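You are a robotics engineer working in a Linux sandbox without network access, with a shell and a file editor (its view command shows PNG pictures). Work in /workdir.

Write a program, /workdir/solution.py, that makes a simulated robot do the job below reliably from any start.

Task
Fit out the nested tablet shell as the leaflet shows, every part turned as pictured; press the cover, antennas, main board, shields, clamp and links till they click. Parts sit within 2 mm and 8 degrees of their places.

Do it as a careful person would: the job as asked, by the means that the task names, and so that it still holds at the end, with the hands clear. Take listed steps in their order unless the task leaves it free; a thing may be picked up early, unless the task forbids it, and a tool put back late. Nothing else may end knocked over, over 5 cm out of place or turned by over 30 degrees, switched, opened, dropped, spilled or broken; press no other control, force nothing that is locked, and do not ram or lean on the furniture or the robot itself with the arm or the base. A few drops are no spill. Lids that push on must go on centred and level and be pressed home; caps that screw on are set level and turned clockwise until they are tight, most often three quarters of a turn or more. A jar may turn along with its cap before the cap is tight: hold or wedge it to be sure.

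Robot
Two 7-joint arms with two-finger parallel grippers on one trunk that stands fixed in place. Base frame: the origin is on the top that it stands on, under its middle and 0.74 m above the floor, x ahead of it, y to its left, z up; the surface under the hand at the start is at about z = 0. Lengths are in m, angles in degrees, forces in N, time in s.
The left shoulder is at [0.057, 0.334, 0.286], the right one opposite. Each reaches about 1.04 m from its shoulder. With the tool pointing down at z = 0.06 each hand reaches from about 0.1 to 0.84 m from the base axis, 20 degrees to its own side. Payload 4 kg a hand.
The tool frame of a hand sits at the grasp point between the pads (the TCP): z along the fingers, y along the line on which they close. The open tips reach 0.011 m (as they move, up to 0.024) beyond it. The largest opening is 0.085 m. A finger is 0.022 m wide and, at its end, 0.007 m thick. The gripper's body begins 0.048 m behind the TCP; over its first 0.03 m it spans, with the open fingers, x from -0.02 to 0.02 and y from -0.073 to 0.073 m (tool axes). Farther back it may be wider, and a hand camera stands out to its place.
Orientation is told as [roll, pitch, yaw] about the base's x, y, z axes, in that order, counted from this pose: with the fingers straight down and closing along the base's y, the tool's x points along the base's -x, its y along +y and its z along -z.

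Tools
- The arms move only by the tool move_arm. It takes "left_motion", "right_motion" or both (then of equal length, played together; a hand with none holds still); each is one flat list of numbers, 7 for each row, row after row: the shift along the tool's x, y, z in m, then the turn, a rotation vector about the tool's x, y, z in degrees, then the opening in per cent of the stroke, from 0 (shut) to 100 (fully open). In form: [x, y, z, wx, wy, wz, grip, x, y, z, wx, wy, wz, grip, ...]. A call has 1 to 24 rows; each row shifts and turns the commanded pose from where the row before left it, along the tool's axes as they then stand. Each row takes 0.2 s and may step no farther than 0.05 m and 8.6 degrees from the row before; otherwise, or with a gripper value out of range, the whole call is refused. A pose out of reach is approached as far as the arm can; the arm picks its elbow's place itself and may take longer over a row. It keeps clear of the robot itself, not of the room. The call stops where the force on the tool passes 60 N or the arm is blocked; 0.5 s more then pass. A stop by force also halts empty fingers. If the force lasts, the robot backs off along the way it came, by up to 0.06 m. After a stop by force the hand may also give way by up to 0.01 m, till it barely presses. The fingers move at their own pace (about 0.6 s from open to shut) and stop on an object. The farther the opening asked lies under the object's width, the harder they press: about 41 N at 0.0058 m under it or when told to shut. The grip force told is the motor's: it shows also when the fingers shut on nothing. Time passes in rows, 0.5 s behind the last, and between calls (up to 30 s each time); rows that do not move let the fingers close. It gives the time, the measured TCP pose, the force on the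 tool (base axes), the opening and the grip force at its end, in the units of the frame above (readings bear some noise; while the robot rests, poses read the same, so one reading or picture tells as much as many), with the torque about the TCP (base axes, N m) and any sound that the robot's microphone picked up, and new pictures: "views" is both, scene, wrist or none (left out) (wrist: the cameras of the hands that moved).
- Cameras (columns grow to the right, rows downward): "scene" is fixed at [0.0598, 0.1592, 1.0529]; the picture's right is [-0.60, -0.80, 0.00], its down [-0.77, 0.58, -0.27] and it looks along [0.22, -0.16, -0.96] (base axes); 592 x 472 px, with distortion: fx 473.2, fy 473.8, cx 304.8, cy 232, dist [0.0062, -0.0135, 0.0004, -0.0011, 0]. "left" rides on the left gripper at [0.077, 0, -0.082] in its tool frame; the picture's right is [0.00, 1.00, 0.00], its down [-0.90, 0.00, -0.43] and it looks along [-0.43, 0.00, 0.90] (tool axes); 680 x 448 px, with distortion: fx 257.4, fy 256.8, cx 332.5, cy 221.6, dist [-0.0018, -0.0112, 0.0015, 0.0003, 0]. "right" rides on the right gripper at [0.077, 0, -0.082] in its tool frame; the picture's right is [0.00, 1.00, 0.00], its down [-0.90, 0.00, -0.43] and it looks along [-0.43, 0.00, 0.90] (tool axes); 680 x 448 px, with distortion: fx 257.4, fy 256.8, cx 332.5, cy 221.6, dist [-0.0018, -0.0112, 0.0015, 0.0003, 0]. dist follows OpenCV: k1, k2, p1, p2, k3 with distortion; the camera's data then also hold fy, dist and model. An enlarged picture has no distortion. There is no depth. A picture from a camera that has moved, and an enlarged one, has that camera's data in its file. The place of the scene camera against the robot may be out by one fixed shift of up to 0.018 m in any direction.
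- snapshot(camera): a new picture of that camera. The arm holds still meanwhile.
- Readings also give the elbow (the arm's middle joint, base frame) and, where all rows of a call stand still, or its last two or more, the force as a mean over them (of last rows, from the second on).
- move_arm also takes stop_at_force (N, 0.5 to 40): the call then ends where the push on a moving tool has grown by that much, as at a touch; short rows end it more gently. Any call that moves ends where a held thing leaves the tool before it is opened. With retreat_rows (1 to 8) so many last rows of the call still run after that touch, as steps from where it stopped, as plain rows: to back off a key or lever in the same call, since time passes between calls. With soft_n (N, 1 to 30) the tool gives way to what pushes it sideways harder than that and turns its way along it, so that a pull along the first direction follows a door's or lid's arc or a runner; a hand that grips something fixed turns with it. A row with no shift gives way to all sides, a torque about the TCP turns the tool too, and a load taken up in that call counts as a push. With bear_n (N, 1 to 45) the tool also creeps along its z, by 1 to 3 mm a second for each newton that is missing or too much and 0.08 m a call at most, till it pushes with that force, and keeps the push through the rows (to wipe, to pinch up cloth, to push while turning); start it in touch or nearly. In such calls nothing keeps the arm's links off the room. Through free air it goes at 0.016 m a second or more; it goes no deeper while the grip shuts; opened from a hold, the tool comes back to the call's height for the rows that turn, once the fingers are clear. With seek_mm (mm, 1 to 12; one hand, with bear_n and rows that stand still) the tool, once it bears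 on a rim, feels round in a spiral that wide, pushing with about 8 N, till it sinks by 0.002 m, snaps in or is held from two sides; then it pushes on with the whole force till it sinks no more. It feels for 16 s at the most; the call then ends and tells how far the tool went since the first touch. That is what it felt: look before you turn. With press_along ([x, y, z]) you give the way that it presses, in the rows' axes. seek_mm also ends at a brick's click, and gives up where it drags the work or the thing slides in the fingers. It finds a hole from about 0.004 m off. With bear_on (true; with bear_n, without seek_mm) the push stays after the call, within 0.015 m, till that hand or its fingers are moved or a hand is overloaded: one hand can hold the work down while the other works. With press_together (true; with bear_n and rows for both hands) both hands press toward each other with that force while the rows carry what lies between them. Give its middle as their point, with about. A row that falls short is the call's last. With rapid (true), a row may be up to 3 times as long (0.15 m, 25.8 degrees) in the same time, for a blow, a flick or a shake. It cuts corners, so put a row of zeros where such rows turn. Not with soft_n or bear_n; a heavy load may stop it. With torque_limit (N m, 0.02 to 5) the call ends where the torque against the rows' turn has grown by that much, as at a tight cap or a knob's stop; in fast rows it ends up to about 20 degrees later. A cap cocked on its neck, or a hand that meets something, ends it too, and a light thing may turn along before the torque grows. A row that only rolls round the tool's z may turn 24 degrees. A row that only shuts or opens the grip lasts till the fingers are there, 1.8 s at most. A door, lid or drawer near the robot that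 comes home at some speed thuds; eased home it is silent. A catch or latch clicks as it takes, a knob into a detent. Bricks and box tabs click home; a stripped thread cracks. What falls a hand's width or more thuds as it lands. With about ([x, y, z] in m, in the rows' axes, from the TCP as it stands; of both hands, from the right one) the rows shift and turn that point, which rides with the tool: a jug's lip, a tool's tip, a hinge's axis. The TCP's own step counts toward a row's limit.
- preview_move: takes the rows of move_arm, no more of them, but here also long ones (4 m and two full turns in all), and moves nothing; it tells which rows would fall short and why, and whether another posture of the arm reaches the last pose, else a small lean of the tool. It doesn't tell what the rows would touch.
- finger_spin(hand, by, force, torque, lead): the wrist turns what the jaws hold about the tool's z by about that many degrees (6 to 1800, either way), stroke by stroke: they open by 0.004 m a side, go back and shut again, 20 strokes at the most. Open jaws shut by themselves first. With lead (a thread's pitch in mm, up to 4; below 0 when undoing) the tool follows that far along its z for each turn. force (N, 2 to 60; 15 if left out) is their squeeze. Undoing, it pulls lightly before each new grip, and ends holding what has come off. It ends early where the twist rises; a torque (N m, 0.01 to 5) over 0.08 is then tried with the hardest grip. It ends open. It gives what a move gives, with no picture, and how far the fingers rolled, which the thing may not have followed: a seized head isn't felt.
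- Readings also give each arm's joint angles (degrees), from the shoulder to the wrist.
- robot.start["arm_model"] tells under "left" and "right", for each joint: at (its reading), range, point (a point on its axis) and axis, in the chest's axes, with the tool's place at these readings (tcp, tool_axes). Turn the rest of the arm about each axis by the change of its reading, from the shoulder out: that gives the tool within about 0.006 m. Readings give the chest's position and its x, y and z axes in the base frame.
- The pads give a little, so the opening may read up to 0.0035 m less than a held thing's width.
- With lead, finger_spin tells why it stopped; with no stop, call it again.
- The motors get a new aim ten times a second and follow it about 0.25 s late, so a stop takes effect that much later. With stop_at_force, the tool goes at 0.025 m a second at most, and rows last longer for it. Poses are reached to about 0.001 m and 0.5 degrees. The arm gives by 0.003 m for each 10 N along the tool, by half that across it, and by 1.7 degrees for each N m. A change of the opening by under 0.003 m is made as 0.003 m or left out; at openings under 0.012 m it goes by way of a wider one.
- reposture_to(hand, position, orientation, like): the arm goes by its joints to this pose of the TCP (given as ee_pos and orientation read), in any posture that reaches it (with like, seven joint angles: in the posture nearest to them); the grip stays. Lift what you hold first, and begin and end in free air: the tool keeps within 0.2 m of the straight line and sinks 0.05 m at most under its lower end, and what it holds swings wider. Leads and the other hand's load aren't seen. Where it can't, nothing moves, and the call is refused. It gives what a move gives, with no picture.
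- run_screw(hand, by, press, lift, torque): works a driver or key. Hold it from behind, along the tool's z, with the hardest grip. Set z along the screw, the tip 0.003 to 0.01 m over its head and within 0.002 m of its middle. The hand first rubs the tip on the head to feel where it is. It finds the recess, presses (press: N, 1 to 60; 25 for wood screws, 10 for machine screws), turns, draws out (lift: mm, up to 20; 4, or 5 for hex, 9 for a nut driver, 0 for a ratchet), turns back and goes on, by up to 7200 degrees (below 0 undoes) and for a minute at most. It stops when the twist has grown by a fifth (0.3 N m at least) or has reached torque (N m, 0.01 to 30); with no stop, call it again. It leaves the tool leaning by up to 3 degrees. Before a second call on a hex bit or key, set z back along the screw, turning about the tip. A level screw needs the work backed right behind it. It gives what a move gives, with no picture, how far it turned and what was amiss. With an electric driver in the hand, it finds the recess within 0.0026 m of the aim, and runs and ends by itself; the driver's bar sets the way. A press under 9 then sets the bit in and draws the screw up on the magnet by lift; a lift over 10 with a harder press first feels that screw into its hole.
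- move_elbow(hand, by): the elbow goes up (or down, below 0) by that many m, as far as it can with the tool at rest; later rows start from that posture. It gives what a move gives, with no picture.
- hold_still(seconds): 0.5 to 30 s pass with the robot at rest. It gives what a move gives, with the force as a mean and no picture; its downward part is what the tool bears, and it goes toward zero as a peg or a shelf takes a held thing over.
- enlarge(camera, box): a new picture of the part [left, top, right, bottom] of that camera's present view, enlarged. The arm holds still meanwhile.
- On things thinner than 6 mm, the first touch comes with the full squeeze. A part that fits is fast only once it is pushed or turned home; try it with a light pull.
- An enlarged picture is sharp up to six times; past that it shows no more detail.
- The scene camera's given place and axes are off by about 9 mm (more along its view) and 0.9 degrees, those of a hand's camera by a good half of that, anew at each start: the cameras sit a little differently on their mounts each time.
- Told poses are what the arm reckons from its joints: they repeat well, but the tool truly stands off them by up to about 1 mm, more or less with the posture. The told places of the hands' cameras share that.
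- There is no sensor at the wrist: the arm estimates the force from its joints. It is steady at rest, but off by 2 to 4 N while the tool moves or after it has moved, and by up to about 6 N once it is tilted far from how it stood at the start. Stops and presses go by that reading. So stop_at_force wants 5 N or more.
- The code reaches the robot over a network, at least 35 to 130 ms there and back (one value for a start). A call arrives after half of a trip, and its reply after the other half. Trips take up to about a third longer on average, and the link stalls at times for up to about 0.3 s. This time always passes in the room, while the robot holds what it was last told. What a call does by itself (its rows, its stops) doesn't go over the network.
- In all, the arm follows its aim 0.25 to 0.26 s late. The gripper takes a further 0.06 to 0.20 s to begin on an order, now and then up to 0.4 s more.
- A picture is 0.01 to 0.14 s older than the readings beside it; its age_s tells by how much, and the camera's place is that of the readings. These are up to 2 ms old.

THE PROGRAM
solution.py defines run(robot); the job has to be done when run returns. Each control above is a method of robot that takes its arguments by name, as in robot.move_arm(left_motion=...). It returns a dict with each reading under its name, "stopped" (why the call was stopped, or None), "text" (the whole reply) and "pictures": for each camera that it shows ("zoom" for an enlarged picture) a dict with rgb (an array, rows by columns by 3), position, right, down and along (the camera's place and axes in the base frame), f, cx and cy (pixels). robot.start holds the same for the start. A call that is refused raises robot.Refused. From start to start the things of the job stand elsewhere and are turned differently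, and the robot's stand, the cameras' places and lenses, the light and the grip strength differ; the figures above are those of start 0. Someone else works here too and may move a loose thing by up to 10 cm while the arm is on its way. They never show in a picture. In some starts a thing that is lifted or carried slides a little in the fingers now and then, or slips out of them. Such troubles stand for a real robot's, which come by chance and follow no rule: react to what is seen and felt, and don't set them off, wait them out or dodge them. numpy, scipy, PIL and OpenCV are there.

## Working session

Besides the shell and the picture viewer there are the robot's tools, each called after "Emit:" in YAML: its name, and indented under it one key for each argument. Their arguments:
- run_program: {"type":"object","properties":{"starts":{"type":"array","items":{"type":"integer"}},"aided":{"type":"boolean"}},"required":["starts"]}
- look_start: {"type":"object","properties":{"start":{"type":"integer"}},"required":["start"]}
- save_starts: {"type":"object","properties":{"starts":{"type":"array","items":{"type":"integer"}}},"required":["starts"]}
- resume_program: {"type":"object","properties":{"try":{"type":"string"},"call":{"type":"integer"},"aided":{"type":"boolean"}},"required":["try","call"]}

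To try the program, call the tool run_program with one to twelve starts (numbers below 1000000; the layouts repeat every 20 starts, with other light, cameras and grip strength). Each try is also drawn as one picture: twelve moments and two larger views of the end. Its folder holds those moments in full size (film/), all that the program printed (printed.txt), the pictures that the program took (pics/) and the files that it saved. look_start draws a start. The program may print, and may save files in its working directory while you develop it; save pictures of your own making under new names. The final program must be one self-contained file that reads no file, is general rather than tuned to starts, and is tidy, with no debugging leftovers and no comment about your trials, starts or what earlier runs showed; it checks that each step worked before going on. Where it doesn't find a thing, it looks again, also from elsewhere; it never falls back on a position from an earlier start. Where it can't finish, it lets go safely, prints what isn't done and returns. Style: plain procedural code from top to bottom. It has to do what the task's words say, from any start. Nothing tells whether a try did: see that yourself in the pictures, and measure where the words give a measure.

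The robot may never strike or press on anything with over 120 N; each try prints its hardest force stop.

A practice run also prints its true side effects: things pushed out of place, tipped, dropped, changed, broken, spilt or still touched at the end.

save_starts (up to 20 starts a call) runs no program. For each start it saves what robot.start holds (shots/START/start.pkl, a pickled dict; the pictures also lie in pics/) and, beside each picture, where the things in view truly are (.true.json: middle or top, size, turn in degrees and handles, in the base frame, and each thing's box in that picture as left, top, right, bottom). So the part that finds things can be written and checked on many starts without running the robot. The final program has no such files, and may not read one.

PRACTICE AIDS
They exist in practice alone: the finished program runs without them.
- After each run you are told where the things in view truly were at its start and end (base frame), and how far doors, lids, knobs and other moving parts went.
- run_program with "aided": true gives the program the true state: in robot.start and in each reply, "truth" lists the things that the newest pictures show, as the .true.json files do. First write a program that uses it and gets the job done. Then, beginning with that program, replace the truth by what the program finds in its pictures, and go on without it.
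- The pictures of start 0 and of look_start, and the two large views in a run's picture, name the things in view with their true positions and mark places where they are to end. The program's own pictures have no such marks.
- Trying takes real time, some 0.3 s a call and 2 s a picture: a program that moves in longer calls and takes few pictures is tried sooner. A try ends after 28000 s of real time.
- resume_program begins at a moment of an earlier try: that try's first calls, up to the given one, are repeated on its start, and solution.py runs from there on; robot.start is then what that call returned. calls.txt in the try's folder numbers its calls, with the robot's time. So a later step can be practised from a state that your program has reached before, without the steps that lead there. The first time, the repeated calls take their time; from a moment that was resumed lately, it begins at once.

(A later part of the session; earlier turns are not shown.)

```bash
cd /workdir && cat src/d_plan.py src/e_look.py
```

```text
# ---------------------------------------------------------------- the leaflet's steps

# A part's place in the shell's frame, the height of the brackets round it, the hand's yaw
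# against it (0 closes the fingers across the shell) and, if it clicks, where along it to press.
Seat = namedtuple("Seat", "kind x y level brackets closing press", defaults=[None])

SEATS = [
    Seat(CHARGING_BOARD, 102.5, 0, 0, 2.5, 0),
    Seat(COVER, 108.5, 0, 2.0, 0, 0, press=-2),
    Seat(SPEAKER, 90, 53, 0, 2.5, 90),
    Seat(SPEAKER, 90, -53, 0, 2.5, 90),
    Seat(MOTOR, 48, -62, 0, 2.5, 90),
    Seat(JACK, 48, 63, 0, 2.5, 90),
    Seat(KEYS, -16, 63, 0, 2.5, 90),
    Seat(FRONT_CAMERA, -96, -59, 0, 2.5, 90),
    Seat(REAR_CAMERA, -96, 59, 0, 2.5, 90),
    Seat(ANTENNA, -62, 59, 0, 2.5, 90, press=0),
    Seat(ANTENNA, -62, -59, 0, 2.5, 90, press=0),
    Seat(MAIN_BOARD, -73, 0, 1.5, 4.0, 90, press=0),
    Seat(LARGE_SHIELD, -76, 24, 2.7, 0, 0, press=0),
    Seat(SMALL_SHIELD, -76, -22, 2.7, 0, 0, press=0),
    Seat(CLAMP, -37, 0, 0.3, 2.5, 0, press=0),
    Seat(CELL, 19, 31, 0, 2.5, 0),
    Seat(CELL, 19, -31, 0, 2.5, 0),
    Seat(LINK, -38, 33, 3.0, 0, 0, press=-5),
    Seat(LINK, -38, -33, 3.0, 0, 0, press=-5),
]


def frame_of(seat):
    return level_frame(seat.x, seat.y, seat.level, 0)


# ---------------------------------------------------------------- planning, in the shell's frame

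# How a part is held: the hand's yaw against it and its lean, the fingertips' middle in the part's
# frame, the part's width there, and how far above its goal the fingers have to let it go.
Grip = namedtuple("Grip", "yaw lean tips width drop")
# One carry of a part by one hand.
Carry = namedtuple("Carry", "cost hand start goal grip")

TABLE_LEVEL, MAT_LEVEL, STAND_LEVEL = -FLOOR, 5 - FLOOR, 13 - FLOOR
BENCH_HALF, NEST_HALF, RELIEF_PITCH = np.array([600, 300]), np.array([135, 90]), 0.5
FINGER_WIDTH, FINGER_THICKNESS, PLAY = 22.0, 7.0, 6.0
SAFE_BITE, DEEP_BITE = 3.4, 4.0
LEANS = (0, -5, 5, -10, 10, -15, 15, -20, 20, -25, 25, -30, -35)
RESTING_COST = 4.0


def shell_relief(fitted):
    """A map of how high the shell, and the parts already in it, stand over its floor."""
    points = plan_grid(*NEST_HALF, RELIEF_PITCH)
    relief = np.where(np.any(np.abs(points[..., :2]) > [115.4, 70.4], -1), 8.0, 0.0)
    for boss in BOSSES:
        relief[np.linalg.norm(points[..., :2] - boss[:2], axis=-1) < 3] = boss[2]
    for seat in SEATS:
        local = points - [seat.x, seat.y, 0]
        beyond = np.abs(local[..., :2]) - np.array(seat.kind.size[:2]) / 2
        arm = 5.2 if min(seat.kind.size[:2]) >= 20 else 3.0
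        brackets = (beyond.min(-1) > -arm) & (np.abs(beyond.max(-1) - 1.1) < 0.8)
        relief = np.maximum(relief, seat.brackets * brackets)
        if seat in fitted:
            near = beyond.max(-1) < 0.1
            tops = np.array([mark.top for mark in seat.kind.marks] + [0])[topmost_marks(seat.kind, local[near] * 0.99)]
            relief[near] = np.maximum(relief[near], seat.level + tops)
    return relief


def relief_cells(points):
    return np.rint((np.clip(points[..., :2], -BENCH_HALF, BENCH_HALF) + BENCH_HALF) / RELIEF_PITCH).astype(np.int32)


def bench_relief(job, current):
    """The shell's map with the bench round it: the stands, and on them the parts whose turn has not come."""
    relief = np.pad(shell_relief(job.fitted), np.outer((BENCH_HALF - NEST_HALF)[::-1] / RELIEF_PITCH, [1, 1]).astype(int),
                    constant_values=TABLE_LEVEL)
    for seat, stand in job.stands.items():
        length, width, height = seat.kind.size
        if seat in job.fitted or seat is current:
            length, width, height = length - 5, width - 5, 0
        cv2.fillConvexPoly(relief, relief_cells(outward(stand, corners(length / 2, width / 2))), STAND_LEVEL + height)
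    return relief


def depth_in_ground(relief, kind, frame, points):
    """How deep points round a part lie in what is below them; the mats are known only by the part's lying on one."""
    places = outward(frame, points)
    cells = relief_cells(places)
    lowest = outward(frame, corners(kind.size[0] / 2, kind.size[1] / 2))[:, 2].min()
    return np.maximum(relief[cells[..., 1], cells[..., 0]], min(lowest, MAT_LEVEL)) - places[..., 2]


def best_grip(kind, start, goal, yaw, lean, relief):
    """Slides the fingers along the part to where they get the deepest hold that fits at both ends; with its cost."""
    body, axes = kind.marks[0], turn("z", yaw)
    length, width = abs([2 * body.half_x, 2 * body.half_y, 0] @ axes[:, 0]), abs(kind.size @ axes[:, 1])
    middle = axes[:, 0] * ([body.x, body.y, 0] @ axes[:, 0])
    needed = min(SAFE_BITE, body.top + 1.2)
    side = np.linspace(-0.5, 0.5, 41) * (2 if body.round else length - 1)
    shifts = np.arange(-round(length / 2 + 8), round(length / 2 + 8) + 0.1, 0.5)
    half = FINGER_WIDTH / 2 + 0.8
    rim = [(x, 0) for x in np.linspace(-half, half, 25)] + [(x, z) for x in (-half, half) for z in range(1, 12)]
    across = width / 2 + np.linspace(0.8, FINGER_THICKNESS + PLAY / 2 + 0.5, 11)
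    fingers = np.array([(x, y, z) for x, z in rim for y in (*across, *-across)]) @ turn("y", lean).T
    points = middle + (fingers + np.outer(shifts, [1, 0, 0])[:, None]) @ axes.T
    at_start, at_goal = (depth_in_ground(relief, kind, end, points).max(1) + 0.3 for end in (start, goal))
    along, sine, cosine = side - shifts[:, None], np.sin(np.radians(lean)), np.cos(np.radians(lean))
    outside = (np.abs(along) * cosine - FINGER_WIDTH / 2 + 1) / max(abs(sine), 0.01)
    underside = np.maximum(-along * sine / cosine, np.where(along * sine < 0, 100.0 * (outside > 0), outside))
    lowest = np.percentile(underside, min(100 * 5 / np.ptp(side), 50), axis=1)
    height = np.maximum(np.clip(at_goal, body.top - lowest - DEEP_BITE, body.top - lowest - needed), at_start)
    bite, drop = body.top - lowest - height, np.maximum(at_goal - height, 0)
    depths = np.clip(body.top - underside - height[:, None], 1e-6, 3)
    off_centre = np.abs(depths @ side / depths.sum(1))
    costs = (0.4 * (DEEP_BITE - bite) + 3 * np.maximum(needed - bite, 0) + 0.5 * drop + off_centre / 12
             + np.abs(shifts) / 100 + 100 * (bite < 0.5) + 100 * (drop > 4.8))
    best = costs.argmin()
    tips = middle + axes[:, 0] * shifts[best] + UP * height[best]
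    return costs[best], Grip(yaw, lean, tips, width, drop[best])


def gripping(hand, frame, grip):
    """The pose of the hand that holds a part at this frame of the base."""
    tips = compose(frame, tool_frame(Pose(grip.tips, grip.yaw, grip.lean)))
    return pose_of(tips._replace(origin=outward(tips, [0, 0, -tip_reach(hand, grip.width)])))


def strain(hand, frame, grip):
    """How awkward it is for a hand to hold a part at this frame; without end if it cannot."""
    pose = gripping(hand, compose(hand.shell, frame), grip)
    if not (within_reach(hand, pose) and abs(pose.roll) < 30 and min(LEANS) - 1 < pose.lean < max(LEANS) + 10):
        return np.inf
    return max(np.linalg.norm(wrist_from_shoulder(hand, pose)) - 620, 0) / 60 + abs(pose.roll) / 10


def carries(hands, kind, frame, goal, closings, relief):
    """The ways in which one hand can carry a part to a goal, cheapest first."""
    found = []
    starts = [compose(frame, level_frame(0, 0, 0, spin)) for spin in range(0, 360, kind.period or 30)]
    for hand in hands:
        for yaw in [closing + flip for closing in closings for flip in (0, 180)]:
            kept = 0
            for lean in LEANS:
                rough = Grip(yaw, lean, np.zeros(3), 20.0, 0.0)
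                if kept >= 3 or strain(hand, goal, rough) == np.inf:
                    continue
                ends = [unwound(hand, gripping(hand, compose(hand.shell, end), rough)).yaw for end in (*starts, goal)]
                swings = np.abs(np.array(ends[:-1]) - ends[-1]) / (30 if kind is CHARGING_BOARD else 200)
                swings += np.abs(np.array(ends[:-1]) - hand.pose.yaw) / 1000 + 0.4 * hand.parked
                efforts = swings + [strain(hand, start, rough) for start in starts]
                kept += efforts.min() < np.inf
                for number in np.argsort(efforts)[:1 if lean else 4]:
                    if efforts[number] < np.inf:
                        cost, grip = best_grip(kind, starts[number], goal, yaw, lean, relief)
                        cost += strain(hand, starts[number], grip) + strain(hand, goal, grip) + swings[number]
                        found.append(Carry(cost + abs(lean) / 8, hand, starts[number], goal, grip))
    return sorted((carry for carry in found if carry.cost < 50), key=lambda carry: carry.cost)


def resting_places(job, seat, frame, relief):
    """Where a part can be put down, to take it anew: its own stand, and flat places in the two battery bays."""
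    kind = seat.kind
    if seat in job.stands and np.linalg.norm(job.stands[seat].origin - frame.origin) > 5:
        yield job.stands[seat]
    outline = plan_grid(kind.size[0] / 2 - 0.5, kind.size[1] / 2 - 0.5, 0.5)
    for bay in [seat for seat in SEATS if seat.kind is CELL and kind is not CHARGING_BOARD]:
        for yaw in range(0, kind.period or 1, 45):
            ground = depth_in_ground(relief, kind, level_frame(bay.x, bay.y, 0, yaw), outline)
            if np.ptp(ground) < 0.1:
                yield level_frame(bay.x, bay.y, ground.max(), yaw)


def bad_omen(carry, failed):
    """The added cost of a carry for being like one in which the fingers did not get hold of the part."""
    between = abs(wrap(yaw_of(carry.start) + carry.grip.yaw - yaw_of(failed.start) - failed.grip.yaw))
    same = between < 20 and carry.hand is failed.hand and carry.grip.lean == failed.grip.lean
    return 2.5 * (abs(wrap(between, 180)) < 20) + 2.0 * same


def plan(job, seat, frame):
    """First carries that bring a part toward its seat: straight there, or by way of a resting place."""
    kind, hands, relief = seat.kind, job.hands, bench_relief(job, seat)
    options = carries(hands, kind, frame, frame_of(seat), [seat.closing], relief)
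    if len(options) < 2 or options[0].cost > RESTING_COST or job.failed:
        closings = [0, 90] if max(kind.size) < 40 else [seat.closing]
        for place in resting_places(job, seat, frame, relief):
            onward = carries(hands, kind, place, frame_of(seat), [seat.closing], relief)
            if onward:
                options += [carry._replace(cost=carry.cost + onward[0].cost + RESTING_COST)
                            for carry in carries(hands, kind, frame, place, closings, relief)]
    return sorted(options, key=lambda carry: carry.cost + sum(bad_omen(carry, failed) for failed in job.failed))

# ---------------------------------------------------------------- looking for a part

LEAFLET_FOOT = 190.0
# The levels at which a loose part may lie, and the colour round it there.
GROUNDS = ((STAND_LEVEL, MAT), (MAT_LEVEL, MAT), (TABLE_LEVEL, TABLE), (3.0, SHELL_GREY))


def nearest_first(hands, place):
    """The hands in the order of how well they get over a place in the shell's frame."""
    return sorted(hands, key=lambda hand: abs(np.hypot(*(outward(hand.shell, place) - hand.shoulder)[:2]) - 400)
                  + 100 * hand.parked)


def overlook(hands, x, y, half, yaw):
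    """Sharp pictures of the quarters of a square of the bench; x, y and yaw are the shell's."""
    for hand in nearest_first(hands, [x, y, 0]):
        middle = outward(hand.shell, [x, y, 0])
        options = viewpoints(hand, middle, yaw_of(hand.shell) + yaw, 1.5 * half, ahead=22)
        try:
            if options:
                take_turn(hand, hands)
                go_to_look(hand, options)
                return [(hand, close_view(hand, quarter + corners(half / 2 + 35, half / 2 + 35)), quarter, half / 2)
                        for quarter in middle + corners(half / 2, half / 2)]
        except OutOfSight:
            continue
    return []


def survey(hands, along, y, yaw):
    return [picture for x in along for picture in overlook(hands, x, y, 200, yaw)]


def candidates(job, kind, pictures, grounds):
    """The likeliest frames of a part in these pictures, in the shell's frame, leaving out its fitted twin."""
    spots = [(score, frame, hand, view) for hand, view, middle, half in pictures for level, colour in grounds
             for score, frame in spot_parts(view, kind, middle + UP * (level - kind.skirt), half, colour, 2)
             if score > 0.2 and inward(hand.shell, frame.origin)[1] < LEAFLET_FOOT]
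    found = []
    for score, frame, hand, view in sorted(spots, key=lambda spot: -spot[0])[:8 * len(grounds)]:
        for guess in either_way(kind, frame):
            frame, support = fit_part(view, kind, guess, 2.0, 7.0)
            found.append((score + support - 2 * colour_miss(view, kind, frame), relative(hand.shell, frame)))
    done = [frame_of(seat).origin for seat in job.fitted if seat.kind is kind]
    for score, frame in sorted(found, key=lambda candidate: -candidate[0]):
        if score > 0 and all(np.linalg.norm((frame.origin - place)[:2]) > max(kind.size) * 0.6 for place in done):
            done.append(frame.origin)
            yield frame


def find_stands(job):
    """Looks over both mats and notes where the part for each seat lies."""
    pictures = survey(job.hands, (-310, 310), -20, 90)
    for kind in {seat.kind.name: seat.kind for seat in SEATS}.values():
        seats = [seat for seat in SEATS if seat.kind is kind]
        job.stands.update(zip(seats, candidates(job, kind, pictures, GROUNDS[:1])))


def search(job, kind, near):
    """Where a part may be: round where it was last, and then anywhere on the bench."""
    if near is not None:
        yield from islice(candidates(job, kind, overlook(job.hands, *near[:2], 110 + max(kind.size) / 2, 90), GROUNDS), 3)
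    for y, yaw in ((0, 270), (-100, 0), (100, 180)):
        yield from islice(candidates(job, kind, survey(job.hands, (-310, 0, 310), y, yaw), GROUNDS), 4)


# ---------------------------------------------------------------- measuring a part

def view_of(hand, kind, frame, margin):
    outline = corners(kind.size[0] / 2 + margin, kind.size[1] / 2 + margin, kind.size[2])
    return close_view(hand, outward(frame, outline))


def triangulate(views, kind, frames):
    """Slides a part's frame in each of two pictures along its line of sight, to where the two come nearest."""
    tops = np.array([outward(frame, UP * kind.size[2]) for frame in frames])
    sights = tops - [view.camera.origin for view in views]
    shares = np.linalg.lstsq(sights.T * [1, -1], tops[1] - tops[0], rcond=None)[0]
    return [frame._replace(origin=frame.origin + share * sight) for frame, share, sight in zip(frames, shares, sights)]


def fit_in_both(views, kind, guesses, shift, angle, tilt=4.0):
    """How well two pictures bear out the part, and its frame in space."""
    frames = triangulate(views, kind, [fit_part(view, kind, guess, shift, angle)[0] for view, guess in zip(views, guesses)])
    frame = frames[0]._replace(origin=(frames[0].origin + frames[1].origin) / 2)
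    offsets = [np.clip(frame.origin - seen.origin, -0.8, 0.8) for seen in frames]
    views = [SimpleNamespace(**{**vars(view), "camera": view.camera._replace(origin=view.camera.origin + offset)})
             for view, offset in zip(views, offsets)]
    for _ in range(2):
        frame, support = settle_on_edges(views, kind, frame, (2, 2, 2, tilt, tilt, 3))
    return support - 2 * max(min(colour_miss(view, kind, frame) for view in views) - 0.25, 0), frame


def fit_afresh(views, kind, place):
    """Fits of a part that lies near this place at any height, turn and tilt."""
    spots = [max((spot_parts(view, kind, place, 16, colour, 1)[0] for colour in (MAT, TABLE, SHELL_GREY)),
                 key=lambda spot: spot[0])[1] for view in views]
    top = np.mean([outward(frame, UP * kind.size[2]) for frame in triangulate(views, kind, spots)], axis=0)
    for tilt, count in ((0, 1), (12, 6), (26, 10), (40, 12)):
        for flat in either_way(kind, spots[0]):
            for direction in np.arange(count) * 360 / count:
                axes = small_turn(turn("z", direction) @ [tilt, 0, 0]) @ flat.axes
                yield fit_in_both(views, kind, [Frame(top - axes @ UP * kind.size[2], axes)] * 2, 2.0, 6.0 + tilt / 5)


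def come_to_rest(views, kind, support, frame):
    """The frame without the tilt and height that are only the pictures' error."""
    flat = level_frame(*(outward(frame, UP * kind.size[2]) - UP * kind.size[2]), yaw_of(frame))
    flat_support, flat = fit_in_both(views, kind, [flat, flat], 2.0, 4.0, tilt=0.0)
    if flat_support < support - 0.12 or tilt_of(frame) > 12:
        return frame
    levels = FLOOR + np.array([STAND_LEVEL - kind.skirt, MAT_LEVEL, TABLE_LEVEL])
    level = levels[np.abs(levels - flat.origin[2]).argmin()]
    return at_level(levelled(flat), level if abs(level - flat.origin[2]) < 1.8 else flat.origin[2])


def examine(hand, kind, guess, yaw):
    """Looks at a part closely from two sides; gives its frame in the base."""
    options = viewpoints(hand, guess.origin, yaw, CLEAR_HEIGHT + max(kind.size) / 2)
    go_to_look(hand, options)
    views = [view_of(hand, kind, guess, 16)]

    def parallax(pose):
        sights = guess.origin - [views[0].camera.origin, outward(tool_frame(pose), hand.mount.origin)]
        return np.linalg.norm(np.subtract(*(sights / sights[:, 2:])))

    go_to_look(hand, [(cost + abs(unwound(hand, pose).yaw - hand.pose.yaw) / 30, pose)
                      for cost, pose in options if parallax(pose) > 0.38])
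    views.append(view_of(hand, kind, guess, 16))
    best = fit_in_both(views, kind, [guess, guess], 5.0, 9.0)
    for fit in fit_afresh(views, kind, guess.origin) if best[0] < 0.7 else ():
        best = max(best, fit, key=lambda fit: fit[0])
        if best[0] > 0.8:
            break
    if best[0] < 0.58:
        raise Missing(f"the {kind.name} is not there")
    return come_to_rest(views, kind, *best)


def confirm(hand, kind, frame):
    """Looks at the part once more from between the open fingers."""
    seen, support = fit_part(view_of(hand, kind, frame, 8), kind, frame, 2.5, 2.0)
    if support < 0.4:
        raise Missing(f"the {kind.name} is no longer there")
    return seen._replace(origin=(seen.origin + frame.origin) / 2)


def sight_shell(hand):
    """The shell's frame as the camera finds it from here, which takes out the arm's error in this posture."""
    view = close_view(hand, outward(hand.shell, corners(125, 78)))
    numbers, rays = find_bosses(view, hand.shell, 3.0)

    def misses(change):
        found = boss_misses(view.camera, nudged(hand.shell, change), numbers, rays).ravel() / 0.06
        return np.concatenate([found, change / [1, 1, 0.4, 0.08, 0.08, 0.2]])

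    if len(numbers) < 2:
        return hand.shell
    return nudged(hand.shell, least_squares(misses, np.zeros(6), loss="soft_l1", f_scale=2.0).x)
```

```bash
cd /workdir && cat src/f_handle.py src/g_run.py devlib.py ld.py; cat lg.py; cat mk.sh sh.sh
```

```text
# ---------------------------------------------------------------- taking, setting down and pressing

CARRY_LEVEL, RIBBON_CARRY_LEVEL = 34.0, 95.0


def holds(hand, grip):
    return hand.squeeze > 5 and grip.width - 3.6 < hand.gap < grip.width + 1.5


def carrying(hand, kind, frame, grip):
    """The pose that holds a part over this frame, just high enough to clear everything on the bench."""
    level = RIBBON_CARRY_LEVEL if kind is CHARGING_BOARD else CARRY_LEVEL
    dip = frame.origin[2] - outward(frame, corners(kind.size[0] / 2, kind.size[1] / 2))[:, 2].min()
    return gripping(hand, at_level(frame, level + dip), grip)


def poised(hand, frame, grip, distance):
    return gripping(hand, nudged(frame, [0, 0, distance, 0, 0, 0]), grip)


def held_frame(hand, grip):
    return compose(hand.tool, relative(tool_frame(gripping(hand, ORIGIN, grip)), ORIGIN))


def take(hand, kind, frame, grip):
    """Grips a part and lifts it; gives the grip as it came out."""
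    hand.opening = grip.width + PLAY
    travel(hand, poised(hand, frame, grip, 12), CLEAR_HEIGHT)
    frame = confirm(hand, kind, frame)
    go(hand, poised(hand, frame, grip, 7), step=4, across=0.6, upward=0.8)
    move(hand, poised(hand, frame, grip, -0.2), step=2)
    miss = (hand.tool.origin - gripping(hand, frame, grip).position) @ frame.axes @ turn("z", grip.yaw)
    if miss[2] > 2.2:
        raise Trouble(f"the fingers do not get down beside the {kind.name}")
    grip = grip._replace(tips=grip.tips + turn("z", grip.yaw) @ (miss * [1, 0, 1]))
    set_opening(hand, grip.width - 5)
    if not holds(hand, grip):
        raise Trouble(f"the fingers did not close on the {kind.name}")
    go(hand, carrying(hand, kind, frame, grip), step=6)
    if tilt_of(frame) > 1:
        go(hand, carrying(hand, kind, levelled(frame), grip), step=6)
    return grip


def check_hold(hand, kind, grip):
    """The grip as the camera sees it; the fingers keep a part centred and square, but it may slide along them."""
    view = view_of(hand, kind, held_frame(hand, grip), 6)
    along = turn("z", grip.yaw)[:, 0]
    shifts = np.arange(-5, 5.1, 0.25)
    supports = [edge_support(view, kind, held_frame(hand, grip._replace(tips=grip.tips + along * shift))) for shift in shifts]
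    best = np.argmax(supports - 0.1 * (np.abs(shifts) > 0.8))
    if not holds(hand, grip) or supports[best] < 0.25:
        raise Trouble(f"the {kind.name} has slipped in the fingers")
    return grip._replace(tips=grip.tips + along * shifts[best] * (0.5 if abs(shifts[best]) < 0.8 else 1.0))


def set_down(hand, kind, goal, grip):
    """Carries the held part to a frame of the shell, lowers it till it or the fingers touch, and lets go."""
    frame = compose(hand.shell, goal)
    go(hand, carrying(hand, kind, frame, grip), step=18)
    go(hand, gripping(hand, at_level(frame, FLOOR + 12), grip), step=6)
    grip = check_hold(hand, kind, grip)
    frame = at_level(levelled(compose(sight_shell(hand), goal)), frame.origin[2] + grip.drop)
    pose = gripping(hand, frame, grip)
    for _ in range(3):
        go(hand, raised(pose, 3.5), step=3, across=0.3, upward=0.8)
        move(hand, raised(pose, -1.5), step=1.2)
        miss = hand.tool.origin - pose.position
        if miss[2] < 0.7 or np.abs(miss[:2]).max() < 0.55:
            break
    move(hand, at_height(pose, hand.tool.origin[2]))
    set_opening(hand, grip.width + PLAY)
    go(hand, raised(pose, 22), step=6)


def let_go(hand):
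    """Lowers whatever the fingers still hold onto what lies below, opens them and rises."""
    if hand.squeeze > 5 and hand.gap > 2:
        move(hand, at_height(hand.pose, tip_reach(hand, hand.gap)), step=3, stop_at_force=6)
        set_opening(hand, min(hand.gap + PLAY, STROKE))
    move(hand, at_height(hand.pose, max(hand.pose.position[2], CLEAR_HEIGHT)), step=8)


def press(hands, seat):
    """Presses on a part with shut fingers, till it clicks if it is to; tells whether it went home."""
    kind = seat.kind
    lengthwise = 0 if kind.size[0] >= kind.size[1] else 90
    spot = [seat.x + (seat.press or 0), np.clip(seat.y, -61, 61), seat.level + kind.size[2]]
    options = [(hand, Pose(outward(hand.shell, spot) + UP * tip_reach(hand, 0), yaw_of(hand.shell) + lengthwise + flip))
               for hand in hands for flip in (0, 180)]
    options.sort(key=lambda option: (option[0].parked, abs(unwound(*option).yaw - option[0].pose.yaw)))
    for hand, touch in options:
        if not within_reach(hand, touch):
            continue
        take_turn(hand, hands)
        if not can_follow(hand, [raised(touch, 20), touch]):
            continue
        hand.opening = 0.0
        travel(hand, raised(touch, 12), CLEAR_HEIGHT)
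        go(hand, raised(touch, 4), step=4, across=0.7, upward=0.5)
        for depth in (2.5,) if seat.press is None else (6, 10, 13, 16, 18, 20, 22, 24, 27, 30):
            reply = move(hand, raised(touch, -depth), step=1.5)
            if hand.clicked or reply["stopped"] or np.linalg.norm(hand.force) > 51:
                break
        proud = hand.tool.origin[2] - touch.position[2]
        move(hand, raised(touch, 22), step=5)
        return proud < 1.0 if seat.press is None else proud < 0.4 or any(each.clicked for each in hands)
    raise Trouble(f"no hand gets over the {kind.name}")

# ---------------------------------------------------------------- the job

TRIES = 20


def misplacement(kind, frame, goal):
    """How far the worst corner of a part lies from where it belongs, seen from above."""
    error = relative(goal, frame)
    angle = wrap(yaw_of(error), kind.period) if kind.period else 0.0
    outline = corners(kind.size[0] / 2, kind.size[1] / 2)
    return np.abs(outward(level_frame(*error.origin[:2], 0, angle), outline) - outline).max()


def choose_carry(job, seat, place):
    """The cheapest carry that an arm can follow, if any; its hand has the bench to itself afterwards."""
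    for carry in plan(job, seat, place)[:12]:
        hand = carry.hand
        take_turn(hand, job.hands)
        start, goal = (gripping(hand, compose(hand.shell, end), carry.grip) for end in (carry.start, carry.goal))
        if can_follow(hand, [raised(start, 30), start, raised(start, 20), raised(goal, 20), goal]):
            return carry
    return None


def look_at(job, seat, place):
    """Examines a part, if it can with the hand that will take it; gives that hand and the part's frame in the base."""
    lookers = [(hand, hand.pose.yaw) for hand in sorted(job.hands, key=lambda hand: hand.parked)]
    carry = misplacement(seat.kind, place, frame_of(seat)) > 4 and choose_carry(job, seat, place)
    if carry:
        lookers.insert(0, (carry.hand, yaw_of(compose(carry.hand.shell, carry.start)) + carry.grip.yaw))
    for hand, yaw in lookers:
        try:
            take_turn(hand, job.hands)
            return hand, examine(hand, seat.kind, compose(hand.shell, place), yaw)
        except OutOfSight:
            continue
    raise Missing(f"no camera gets over the {seat.kind.name}")


def carry_on(job, seat, looker, place):
    """Carries a part that has just been examined toward its seat; gives the frame at which it was let go."""
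    carry = choose_carry(job, seat, place)
    if carry is None:
        raise Missing(f"no hand can take the {seat.kind.name} from there")
    hand, start = carry.hand, compose(carry.hand.shell, carry.start)
    job.failed.append(carry)
    if hand is not looker:
        start = examine(hand, seat.kind, start, yaw_of(start) + carry.grip.yaw)
    grip = take(hand, seat.kind, start, carry.grip)
    job.failed.clear()
    set_down(hand, seat.kind, carry.goal, grip)
    return carry.goal


def is_on_stand(kind, place):
    return (abs(place.origin[2] - STAND_LEVEL + kind.skirt) < 0.01 and tilt_of(place) < 0.1
            and np.any(np.abs(place.origin[:2]) > NEST_HALF))


def in_seat(hand, seat, frame):
    """Whether a part that the hand looks at lies in its seat."""
    if misplacement(seat.kind, relative(hand.shell, frame), frame_of(seat)) > 4:
        return False
    return misplacement(seat.kind, relative(sight_shell(hand), frame), frame_of(seat)) < 1.6


def fit_one(job, seat):
    """Finds a part, carries it into its seat and presses it home, trying anew after each mishap."""
    kind, place, pressed = seat.kind, job.stands.get(seat), False
    places = search(job, kind, place and place.origin)
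    job.failed.clear()
    for hand in job.hands:
        hand.clicked = False
    for _ in range(TRIES):
        try:
            place = place or next(places, None)
            if place is None:
                break
            hand, frame = look_at(job, seat, place)
            place = relative(hand.shell, frame)
            places = search(job, kind, place.origin)
            if is_on_stand(kind, place):
                job.stands[seat] = place
            if not pressed and in_seat(hand, seat, frame):
                if press(job.hands, seat):
                    return
                pressed = True
            else:
                place, pressed = carry_on(job, seat, hand, place), False
                places = search(job, kind, place.origin)
        except Missing as trouble:
            print(f"{trouble}; looking elsewhere")
            place = None
        except Trouble as trouble:
            print(f"{trouble}; trying again")
            hand = min(job.hands, key=lambda each: each.parked)
            place, places = None, search(job, kind, inward(hand.shell, hand.tool.origin))
            let_go(hand)
    raise Trouble(f"the {kind.name} could not be fitted")


def run(robot):
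    hands = [make_hand(robot, name) for name in ("left", "right")]
    job = SimpleNamespace(hands=hands, stands={}, fitted=[], failed=[])
    try:
        find_shell(hands)
        find_stands(job)
        for seat in SEATS:
            fit_one(job, seat)
            job.fitted.append(seat)
        print("All parts are fitted.")
    except (Trouble, robot.Refused) as trouble:
        print(f"Stopped: {trouble}. Not done:", ", ".join(seat.kind.name for seat in SEATS if seat not in job.fitted))
    for hand in sorted(hands, key=lambda each: each.parked):
        try:
            let_go(hand)
            park(hand)
        except (Trouble, robot.Refused) as trouble:
            print(f"The {hand.name} hand stays where it is: {trouble}")

import pickle,time,os,traceback,builtins
cv2.setNumThreads(1)
LOG=open('log.txt','w',buffering=1); JL=open('joints.txt','w',buffering=1)
def print(*a): builtins.print(*a,file=LOG)
np.set_printoptions(precision=2,suppress=True,linewidth=200)
KN={'kitted charging board':CHARGING_BOARD,'vibration motor':MOTOR,'headphone jack':JACK,'volume key block':KEYS,'rear camera':REAR_CAMERA,'front camera':FRONT_CAMERA,'battery cell':CELL,'speaker box':SPEAKER,'port cover':COVER,'ribbon clamp':CLAMP,'main board':MAIN_BOARD,'large shield':LARGE_SHIELD,'small shield':SMALL_SHIELD,'antenna':ANTENNA,'battery link':LINK}
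def plain(o):
    if isinstance(o,Frame): return ('#F',tuple(o))
    if isinstance(o,Pose): return ('#P',tuple(o))
    if isinstance(o,SimpleNamespace): return ('#N',{k:plain(v) for k,v in vars(o).items() if k!='robot'})
    return o
def unplain(o):
    if isinstance(o,tuple) and len(o)==2 and isinstance(o[0],str) and o[0][0]=='#':
        return Frame(*o[1]) if o[0]=='#F' else Pose(*o[1]) if o[0]=='#P' else SimpleNamespace(**{k:unplain(v) for k,v in o[1].items()})
    return o
CALLS=[0]; ROBOT=[None]; T0=time.time()
def save_job(job,name):
    pickle.dump(dict(calls=CALLS[0],hands=[plain(h) for h in job.hands],fitted=[SEATS.index(s) for s in job.fitted],
        stands={SEATS.index(s):tuple(f) for s,f in job.stands.items()}),open(name,'wb')); print('STATE',name,'after call',CALLS[0],'real %.0fs cpu %.0fs'%(time.time()-T0,time.process_time()))
def load_job(robot,name):
    d=pickle.load(open(name,'rb')); hands=[unplain(h) for h in d['hands']]; CALLS[0]=d['calls']
    for h in hands: h.robot=robot
    return SimpleNamespace(hands=hands,fitted=[SEATS[n] for n in d['fitted']],failed=[],stands={SEATS[n]:Frame(*f) for n,f in d.get('stands',{}).items()})
class Spy:
    def __init__(s,robot): s.r=robot; s.start=robot.start; s.Refused=robot.Refused; s.last=None; s.truth=None; ROBOT[0]=s; s.joints={}
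    def __getattr__(s,n):
        f=getattr(s.r,n)
        def g(**k):
            CALLS[0]+=1
            try: r=f(**k)
            except s.Refused as e: print('   ## REFUSED',CALLS[0],n,e); raise
            if n in('reposture_to','move_elbow'): print('   elbow',n,k['hand'],s.joints.get(k['hand']),'->',r[k['hand']+'_joint angles'],'t=%.0f'%r['time'],r['stopped'] or '')
            s.last=r
            s.joints.update({h:r[h+'_joint angles'] for h in ('left','right') if h+'_joint angles' in r})
            for h in ('left','right'):
                if n=='move_arm' and h+'_motion' in k: builtins.print(CALLS[0],h,*r[h+'_ee_pos'],*r[h+'_orientation'],*r[h+'_joint angles'],*r[h+'_elbow'],file=JL)
            if r.get('truth'): s.truth=r['truth']
            extra=[l for l in r['text'].split('\n') if not l.startswith(('left','right','time','chest','stops so far')) and l.strip()] if n in('move_arm','hold_still') else []
            if n=='preview_move' and 'fall short' in r['text']: extra=[r['text'][r['text'].find('(row'):][:70]]
            if extra or r.get('stopped'): print('   ##',CALLS[0],n,'t=%.0f'%r.get('time',0),extra)
            return r
        return g
def overlay(v,kind,F,col=(255,0,255)):
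    im=v.image.copy()
    p,n,d=edges_of(kind); eye=inward(F,v.camera.origin)
    p=p-np.outer(d*(np.sum((eye-p)*n,-1)>0),UP)
    for q in project(v,outward(F,p)): cv2.circle(im,(int(round(q[0]*8)),int(round(q[1]*8))),8,col,-1,cv2.LINE_AA,3)
    return im
NF=[0]; KEEP=[]
def record(tag,kind,views,F,**more):
    n=NF[0]; NF[0]+=1
    truth=[t for t in ROBOT[0].truth or [] if KN.get(t['name']) is kind]
    pickle.dump(dict(tag=tag,kind=kind.name,views=[plain(v) for v in views],F=tuple(F),truth=truth,**more),open('rec%03d.pkl'%n,'wb'))
    ims=[overlay(v,kind,F) for v in views]; ims=[cv2.resize(i,(i.shape[1]*400//i.shape[0],400)) for i in ims]
    cv2.imwrite('rec%03d.jpg'%n,np.hstack(ims)[...,::-1])
    return n,truth
_cv=close_view
def close_view(hand,points):
    KEEP.append(_cv(hand,points)); del KEEP[:-2]; return KEEP[-1]
_fib=fit_in_both; TRIED=[]
def fit_in_both(*a,**k):
    r=_fib(*a,**k)
    if not k: TRIED.append(r)
    return r
_ex=examine
def examine(hand,kind,guess,yaw):
    del TRIED[:]
    try: r=_ex(hand,kind,guess,yaw); return r
    finally:
        if TRIED:
            s,F=max(TRIED,key=lambda t:t[0]); n,truth=record('exam',kind,KEEP,F,guess=tuple(guess),shell=tuple(hand.shell)); P=relative(hand.shell,F)
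            mid=outward(F,UP*kind.size[2]/2); t=min(truth,key=lambda t:np.linalg.norm(np.array(t['centre'])*1000-mid),default=None)
            print('   exam#%d %s sup %.2f/%d'%(n,hand.name[0],s,len(TRIED)),P.origin[:2].round(1),'z %.1f yaw %.0f tilt %.1f'%(F.origin[2],yaw_of(P),tilt_of(F)),'moved %.1f'%np.linalg.norm((F.origin-guess.origin)[:2]),
                  *(['| true',(np.array(t['centre'])*1000-mid).round(1),'tilt',t['tilt']] if t else []))
_co=confirm
def confirm(hand,kind,frame):
    try: r=_co(hand,kind,frame); return r
    finally:
        F,s=fit_part(KEEP[-1],kind,frame,2.5,2.0); n,_=record('conf',kind,KEEP[-1:],F); print('   conf#%d sup %.2f'%(n,s),relative(frame,F).origin[:2])
_go=go
def go(hand,goal,step=35.0,**k):
    c=CALLS[0]; _go(hand,goal,step,**k)
    if k: print('   nudged %d'%(CALLS[0]-c),hand.tool.origin-goal.position,'F',hand.force)
_mv=move
def move(hand,goal,step=35.0,**o):
    r=_mv(hand,goal,step,**o)
    if step<=2: print('   push',hand.tool.origin-goal.position,'F',hand.force)
    return r
_so=set_opening
def set_opening(hand,o):
    r=_so(hand,o); print('   open %.1f gap %.1f sq %.1f'%(o,hand.gap,hand.squeeze),'F',hand.force,'t=%.1f'%r['time']); return r
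_fb=find_bosses
def find_bosses(view,shell,search):
    r=_fb(view,shell,search)
    if search<10: BOS[:]=list(r[0])
    return r
BOS=[]
_ss=sight_shell
def sight_shell(hand):
    S=_ss(hand); here=inward(hand.shell,hand.tool.origin)*[1,1,0]
    print('   shell',len(BOS),inward(hand.shell,outward(S,here))-here,'%.2f'%yaw_of(relative(hand.shell,S))); LASTSHELL[:]=[S]; return S
LASTSHELL=[]
_take=take
def take(hand,kind,frame,g):
    print('  carry',hand.name,'grip',g.yaw,g.lean,g.tips,'drop %.1f'%g.drop,'d %.0f'%np.linalg.norm(wrist_from_shoulder(hand,gripping(hand,frame,g))))
    return _take(hand,kind,frame,g)
DROPS={}; STEP=[0]
_sd=set_down
def set_down(hand,kind,goal,grip):
    if not any(np.allclose(goal.origin,frame_of(s).origin) and s.kind is kind for s in SEATS): print('  REST',goal.origin,'%.0f'%yaw_of(goal))
    if DROPS.get(STEP[0]):
        share=DROPS[STEP[0]].pop(0); end=unwound(hand,carrying(hand,kind,compose(hand.shell,goal),grip))
        frames=path(hand,hand.pose,end,18,7.5); k=int(share*len(frames)); tail=frames[max(k-8,0):k+3]
        if k>8: send(hand,frames[:k-8])
        rows=rows_along(hand.aim,tail,hand.opening); hand.opening=grip.width+3
        for n in range(min(k,8),len(tail)): rows[7*n+6]=100*hand.opening/STROKE
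        take_reading(hand,hand.robot.move_arm(**{hand.name+'_motion':rows},views='none'))
        hand.aim,hand.pose=hand.tool,unwound(hand,pose_of(hand.tool)); hand.squeeze=0
        raise Trouble('DEV DROP at %.2f'%share)
    return _sd(hand,kind,goal,grip)
_ch=check_hold
def check_hold(hand,kind,grip):
    F=held_frame(hand,grip)
    try: r=_ch(hand,kind,grip)
    finally: n,_=record('hold',kind,KEEP[-1:],held_frame(hand,grip),grip=tuple(grip))
    v=KEEP[-1]; d=r.tips-grip.tips; s=edge_support(v,kind,held_frame(hand,r))
    print('  SLID' if np.abs(d).max()>0.8 or s<0.45 else '   hold',n,d[:2],'sup0 %.2f sup %.2f'%(edge_support(v,kind,held_frame(hand,grip)),s),'gap %.1f'%hand.gap); return r
_is=in_seat
def in_seat(hand,seat,frame):
    del LASTSHELL[:]; r=_is(hand,seat,frame)
    if LASTSHELL: e=relative(frame_of(seat),relative(LASTSHELL[0],frame)); print('  INSEAT' if r else '  OFFSEAT',e.origin,'%.1f'%yaw_of(e),'tilt %.1f'%tilt_of(e))
    return r
_pr=press
def press(hands,seat):
    r=_pr(hands,seat); print('  HOME' if r else '  NOT HOME'); return r
def show_truth(robot,kind,shell):
    for t in robot.truth or []:
        if KN.get(t['name']) is kind: print('   TRUTH',t['name'],inward(shell,np.array(t['centre'])*1000)[:2],t['yaw'],'tilt',t['tilt'],t['foot_top_z'])
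_fo=fit_one; UPTO=[19]
def fit_one(job,seat):
    n=SEATS.index(seat); save_job(job,'j%02d.pkl'%n); JOB[:]=[job]; STEP[0]=n
    if n>=UPTO[0]: raise Trouble('dev stop')
    print('=====',n,seat.kind.name)
    try: _fo(job,seat)
    except Trouble as e:
        if not GO_ON: raise
        print('  GAVE UP',e)
    finally: show_truth(ROBOT[0],seat.kind,job.hands[0].shell)
JOB=[]; GO_ON=False
_run=run
def dev_run(robot,state=None,upto=19,drop=0.0,tries=8,go_on=False,skip=()):
    global TRIES,GO_ON
    robot=Spy(robot); UPTO[0]=upto; TRIES=tries; GO_ON=go_on
    rng=np.random.default_rng(int(abs(sum(robot.start['left_ee_pos']))*1e4)+upto)
    for n in range(19):
        if rng.random()<drop and n not in skip: DROPS[n]=[rng.uniform(0.05,0.98)]
    try:
        if state:
            job=load_job(robot,'/workdir/runs/'+state)
            if not job.stands: find_stands(job)
            for seat in SEATS[len(job.fitted):]:
                try: fit_one(job,seat)
                except Trouble as e: print('Stopped',e); break
                job.fitted.append(seat)
        else: _run(robot)
        if JOB and len(JOB[0].fitted)==19:
            for h,v,_,_ in overlook(JOB[0].hands,0,0,125,0)[:1]: cv2.imwrite('end.jpg',close_view(h,outward(h.shell,corners(125,80))).image[...,::-1])
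        print('END real %.0fs'%(time.time()-T0))
    except Exception: print('CRASH',traceback.format_exc())
_ov=overlook; NO=[0]
def overlook(hands,x,y,half,yaw):
    r=_ov(hands,x,y,half,yaw)
    if r:
        pickle.dump(dict(pics=[(plain(h),plain(v),m,hf) for h,v,m,hf in r],truth=ROBOT[0].truth,step=STEP[0]),open('over%02d.pkl'%NO[0],'wb'))
        print('   over#%d'%NO[0],r[0][0].name,'at %.0f %.0f'%(x,y),'z %.0f'%r[0][0].pose.position[2]); NO[0]+=1
    return r
_ac=adjust_camera
def adjust_camera(hand,sightings):
    m=_ac(hand,sightings); print('   calib',hand.name,len(sightings),len(sightings[-1][1]),'yaw %.0f z %.0f miss %.3f'%(hand.pose.yaw,hand.pose.position[2],m),hand.shell.origin[:2],'%.2f'%yaw_of(hand.shell)); return m
_cf=can_follow
def can_follow(hand,poses):
    r=_cf(hand,poses)
    if not r and all(within_reach(hand,p) for p in poses):
        f=lambda p:'(%s yaw %.0f lean %.0f d %.0f az %.0f)'%(p.position.round(),unwound(hand,p).yaw,p.lean,np.linalg.norm(wrist_from_shoulder(hand,p)),bearing(hand,p))
        print('   CANNOT',hand.name,'J',ROBOT[0].joints.get(hand.name),'->',f(poses[0]),'..',f(poses[-1]))
    return r
import glob,pickle,sys,time
for f in sorted(glob.glob('src/*.py')): exec(open(f).read())
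np.set_printoptions(precision=2,suppress=True,linewidth=200)
KINDS={s.kind.name:s.kind for s in SEATS}
def unplain(o):
    if isinstance(o,tuple) and len(o)==2 and isinstance(o[0],str) and o[0][0]=='#':
        return Frame(*o[1]) if o[0]=='#F' else Pose(*o[1]) if o[0]=='#P' else SimpleNamespace(**{k:unplain(v) for k,v in o[1].items()})
    return o
def fits(run): return [(n,unplain(v),g,F,s) for n,v,g,F,s in pickle.load(open(glob.glob('runs/%s*/fits.pkl'%run)[0],'rb'))]
def overlay(v,kind,F,col=(255,0,255)):
    im=v.image.copy()
    p,n,d=edges_of(kind); eye=inward(F,v.camera.origin)
    p=p-np.outer(d*(np.sum((eye-p)*n,-1)>0),UP)
    for q in project(v,outward(F,p)): cv2.circle(im,(int(round(q[0]*8)),int(round(q[1]*8))),8,col,-1,cv2.LINE_AA,3)
    return im
def load_job(name):
    d=pickle.load(open('runs/'+name,'rb')); hands=[unplain(h) for h in d['hands']]
    return SimpleNamespace(hands=hands,fitted=[SEATS[n] for n in d['fitted']],failed=[],stands={SEATS[n]:Frame(*f) for n,f in d.get('stands',{}).items()})
import sys,glob,re
for a in sys.argv[1:]:
  for f in sorted(glob.glob('runs/%s*/log.txt'%a)):
    out=[]; cur=None; cannot=0; elbow=0
    for l in open(f):
        l=l.rstrip()
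        if l.startswith('====='): cur=[l.split()[1]+':']; out.append(cur); continue
        if cur is None: cur=['pre:']; out.append(cur)
        t=None
        if l.startswith('  carry'): w=l.split(); t=w[1][0]+(w[4] if w[4]!='0' else '')
        elif l.startswith('  HOME'): t='ok'
        elif l.startswith('   CANNOT'): cannot+=1
        elif l.startswith('   elbow'): elbow+=1
        elif l.startswith('   ##'):
            m=re.search(r"(stopped in row \d+ \(\w+ hand\): [^;'\"]*|REFUSED.*|heard: (?!snap)[^']*)",l)
            if m and 'preview' not in l: t='[%s %s]'%(l.split()[1],re.sub(r'stopped in row \d+ \((\w)\w+ hand\): the ',r'\1 ',m.group(1))[:45])
        elif l.startswith(('   ','STATE','  INSEAT','All parts')): pass
        else:
            t=re.sub(r'; (looking elsewhere|trying again)','',l.strip()); t=re.sub(r'the (charging board|port cover|speaker|motor|headphone jack|volume keys|\w+ camera|antenna|main board|\w+ shield|ribbon clamp|battery \w+) ?','',t)
            t='<'+re.sub(r'\s+',' ',t).replace('no hand can take from there','nohand').replace('the fingers ','').replace('is not there','notthere')[:60]+'>'
        if t:
            if cur[-1].split('*')[0]==t and len(t)>5: cur[-1]=t+'*%d'%(int((cur[-1].split('*')+['1'])[1])+1)
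            else: cur.append(t)
    s=[]
    for c in out:
        if c==['pre:']: continue
        s.append(c[0]+c[1] if len(c)==3 and c[2]=='ok' else '\n   '+' '.join(c)[:420]+'\n  ')
    print('##',f.split('/')[1],'cannot',cannot,'elbow',elbow,' '.join(s).replace('\n   \n   ','\n   ')[:1800])
#!/bin/bash
# mk.sh "python args for dev_run"
cat src/*.py devlib.py > solution.py
printf '\ndef run(robot):\n    dev_run(robot,%s)\n' "$1" >> solution.py
python3 -c "import ast;ast.parse(open('solution.py').read())"
#!/bin/bash
# sh.sh RUN_START STEP [maxlines]: log of one step
awk -v n=$2 '/^=====/{on=($2==n)} on' runs/$1*/log.txt | grep -v "stops so far: 1'\]\|^STATE\|TRUTH" | sed 's/; the commanded pose is now the measured one//; s/  */ /g' | cut -c1-${4:-150} | head -${3:-30}
```

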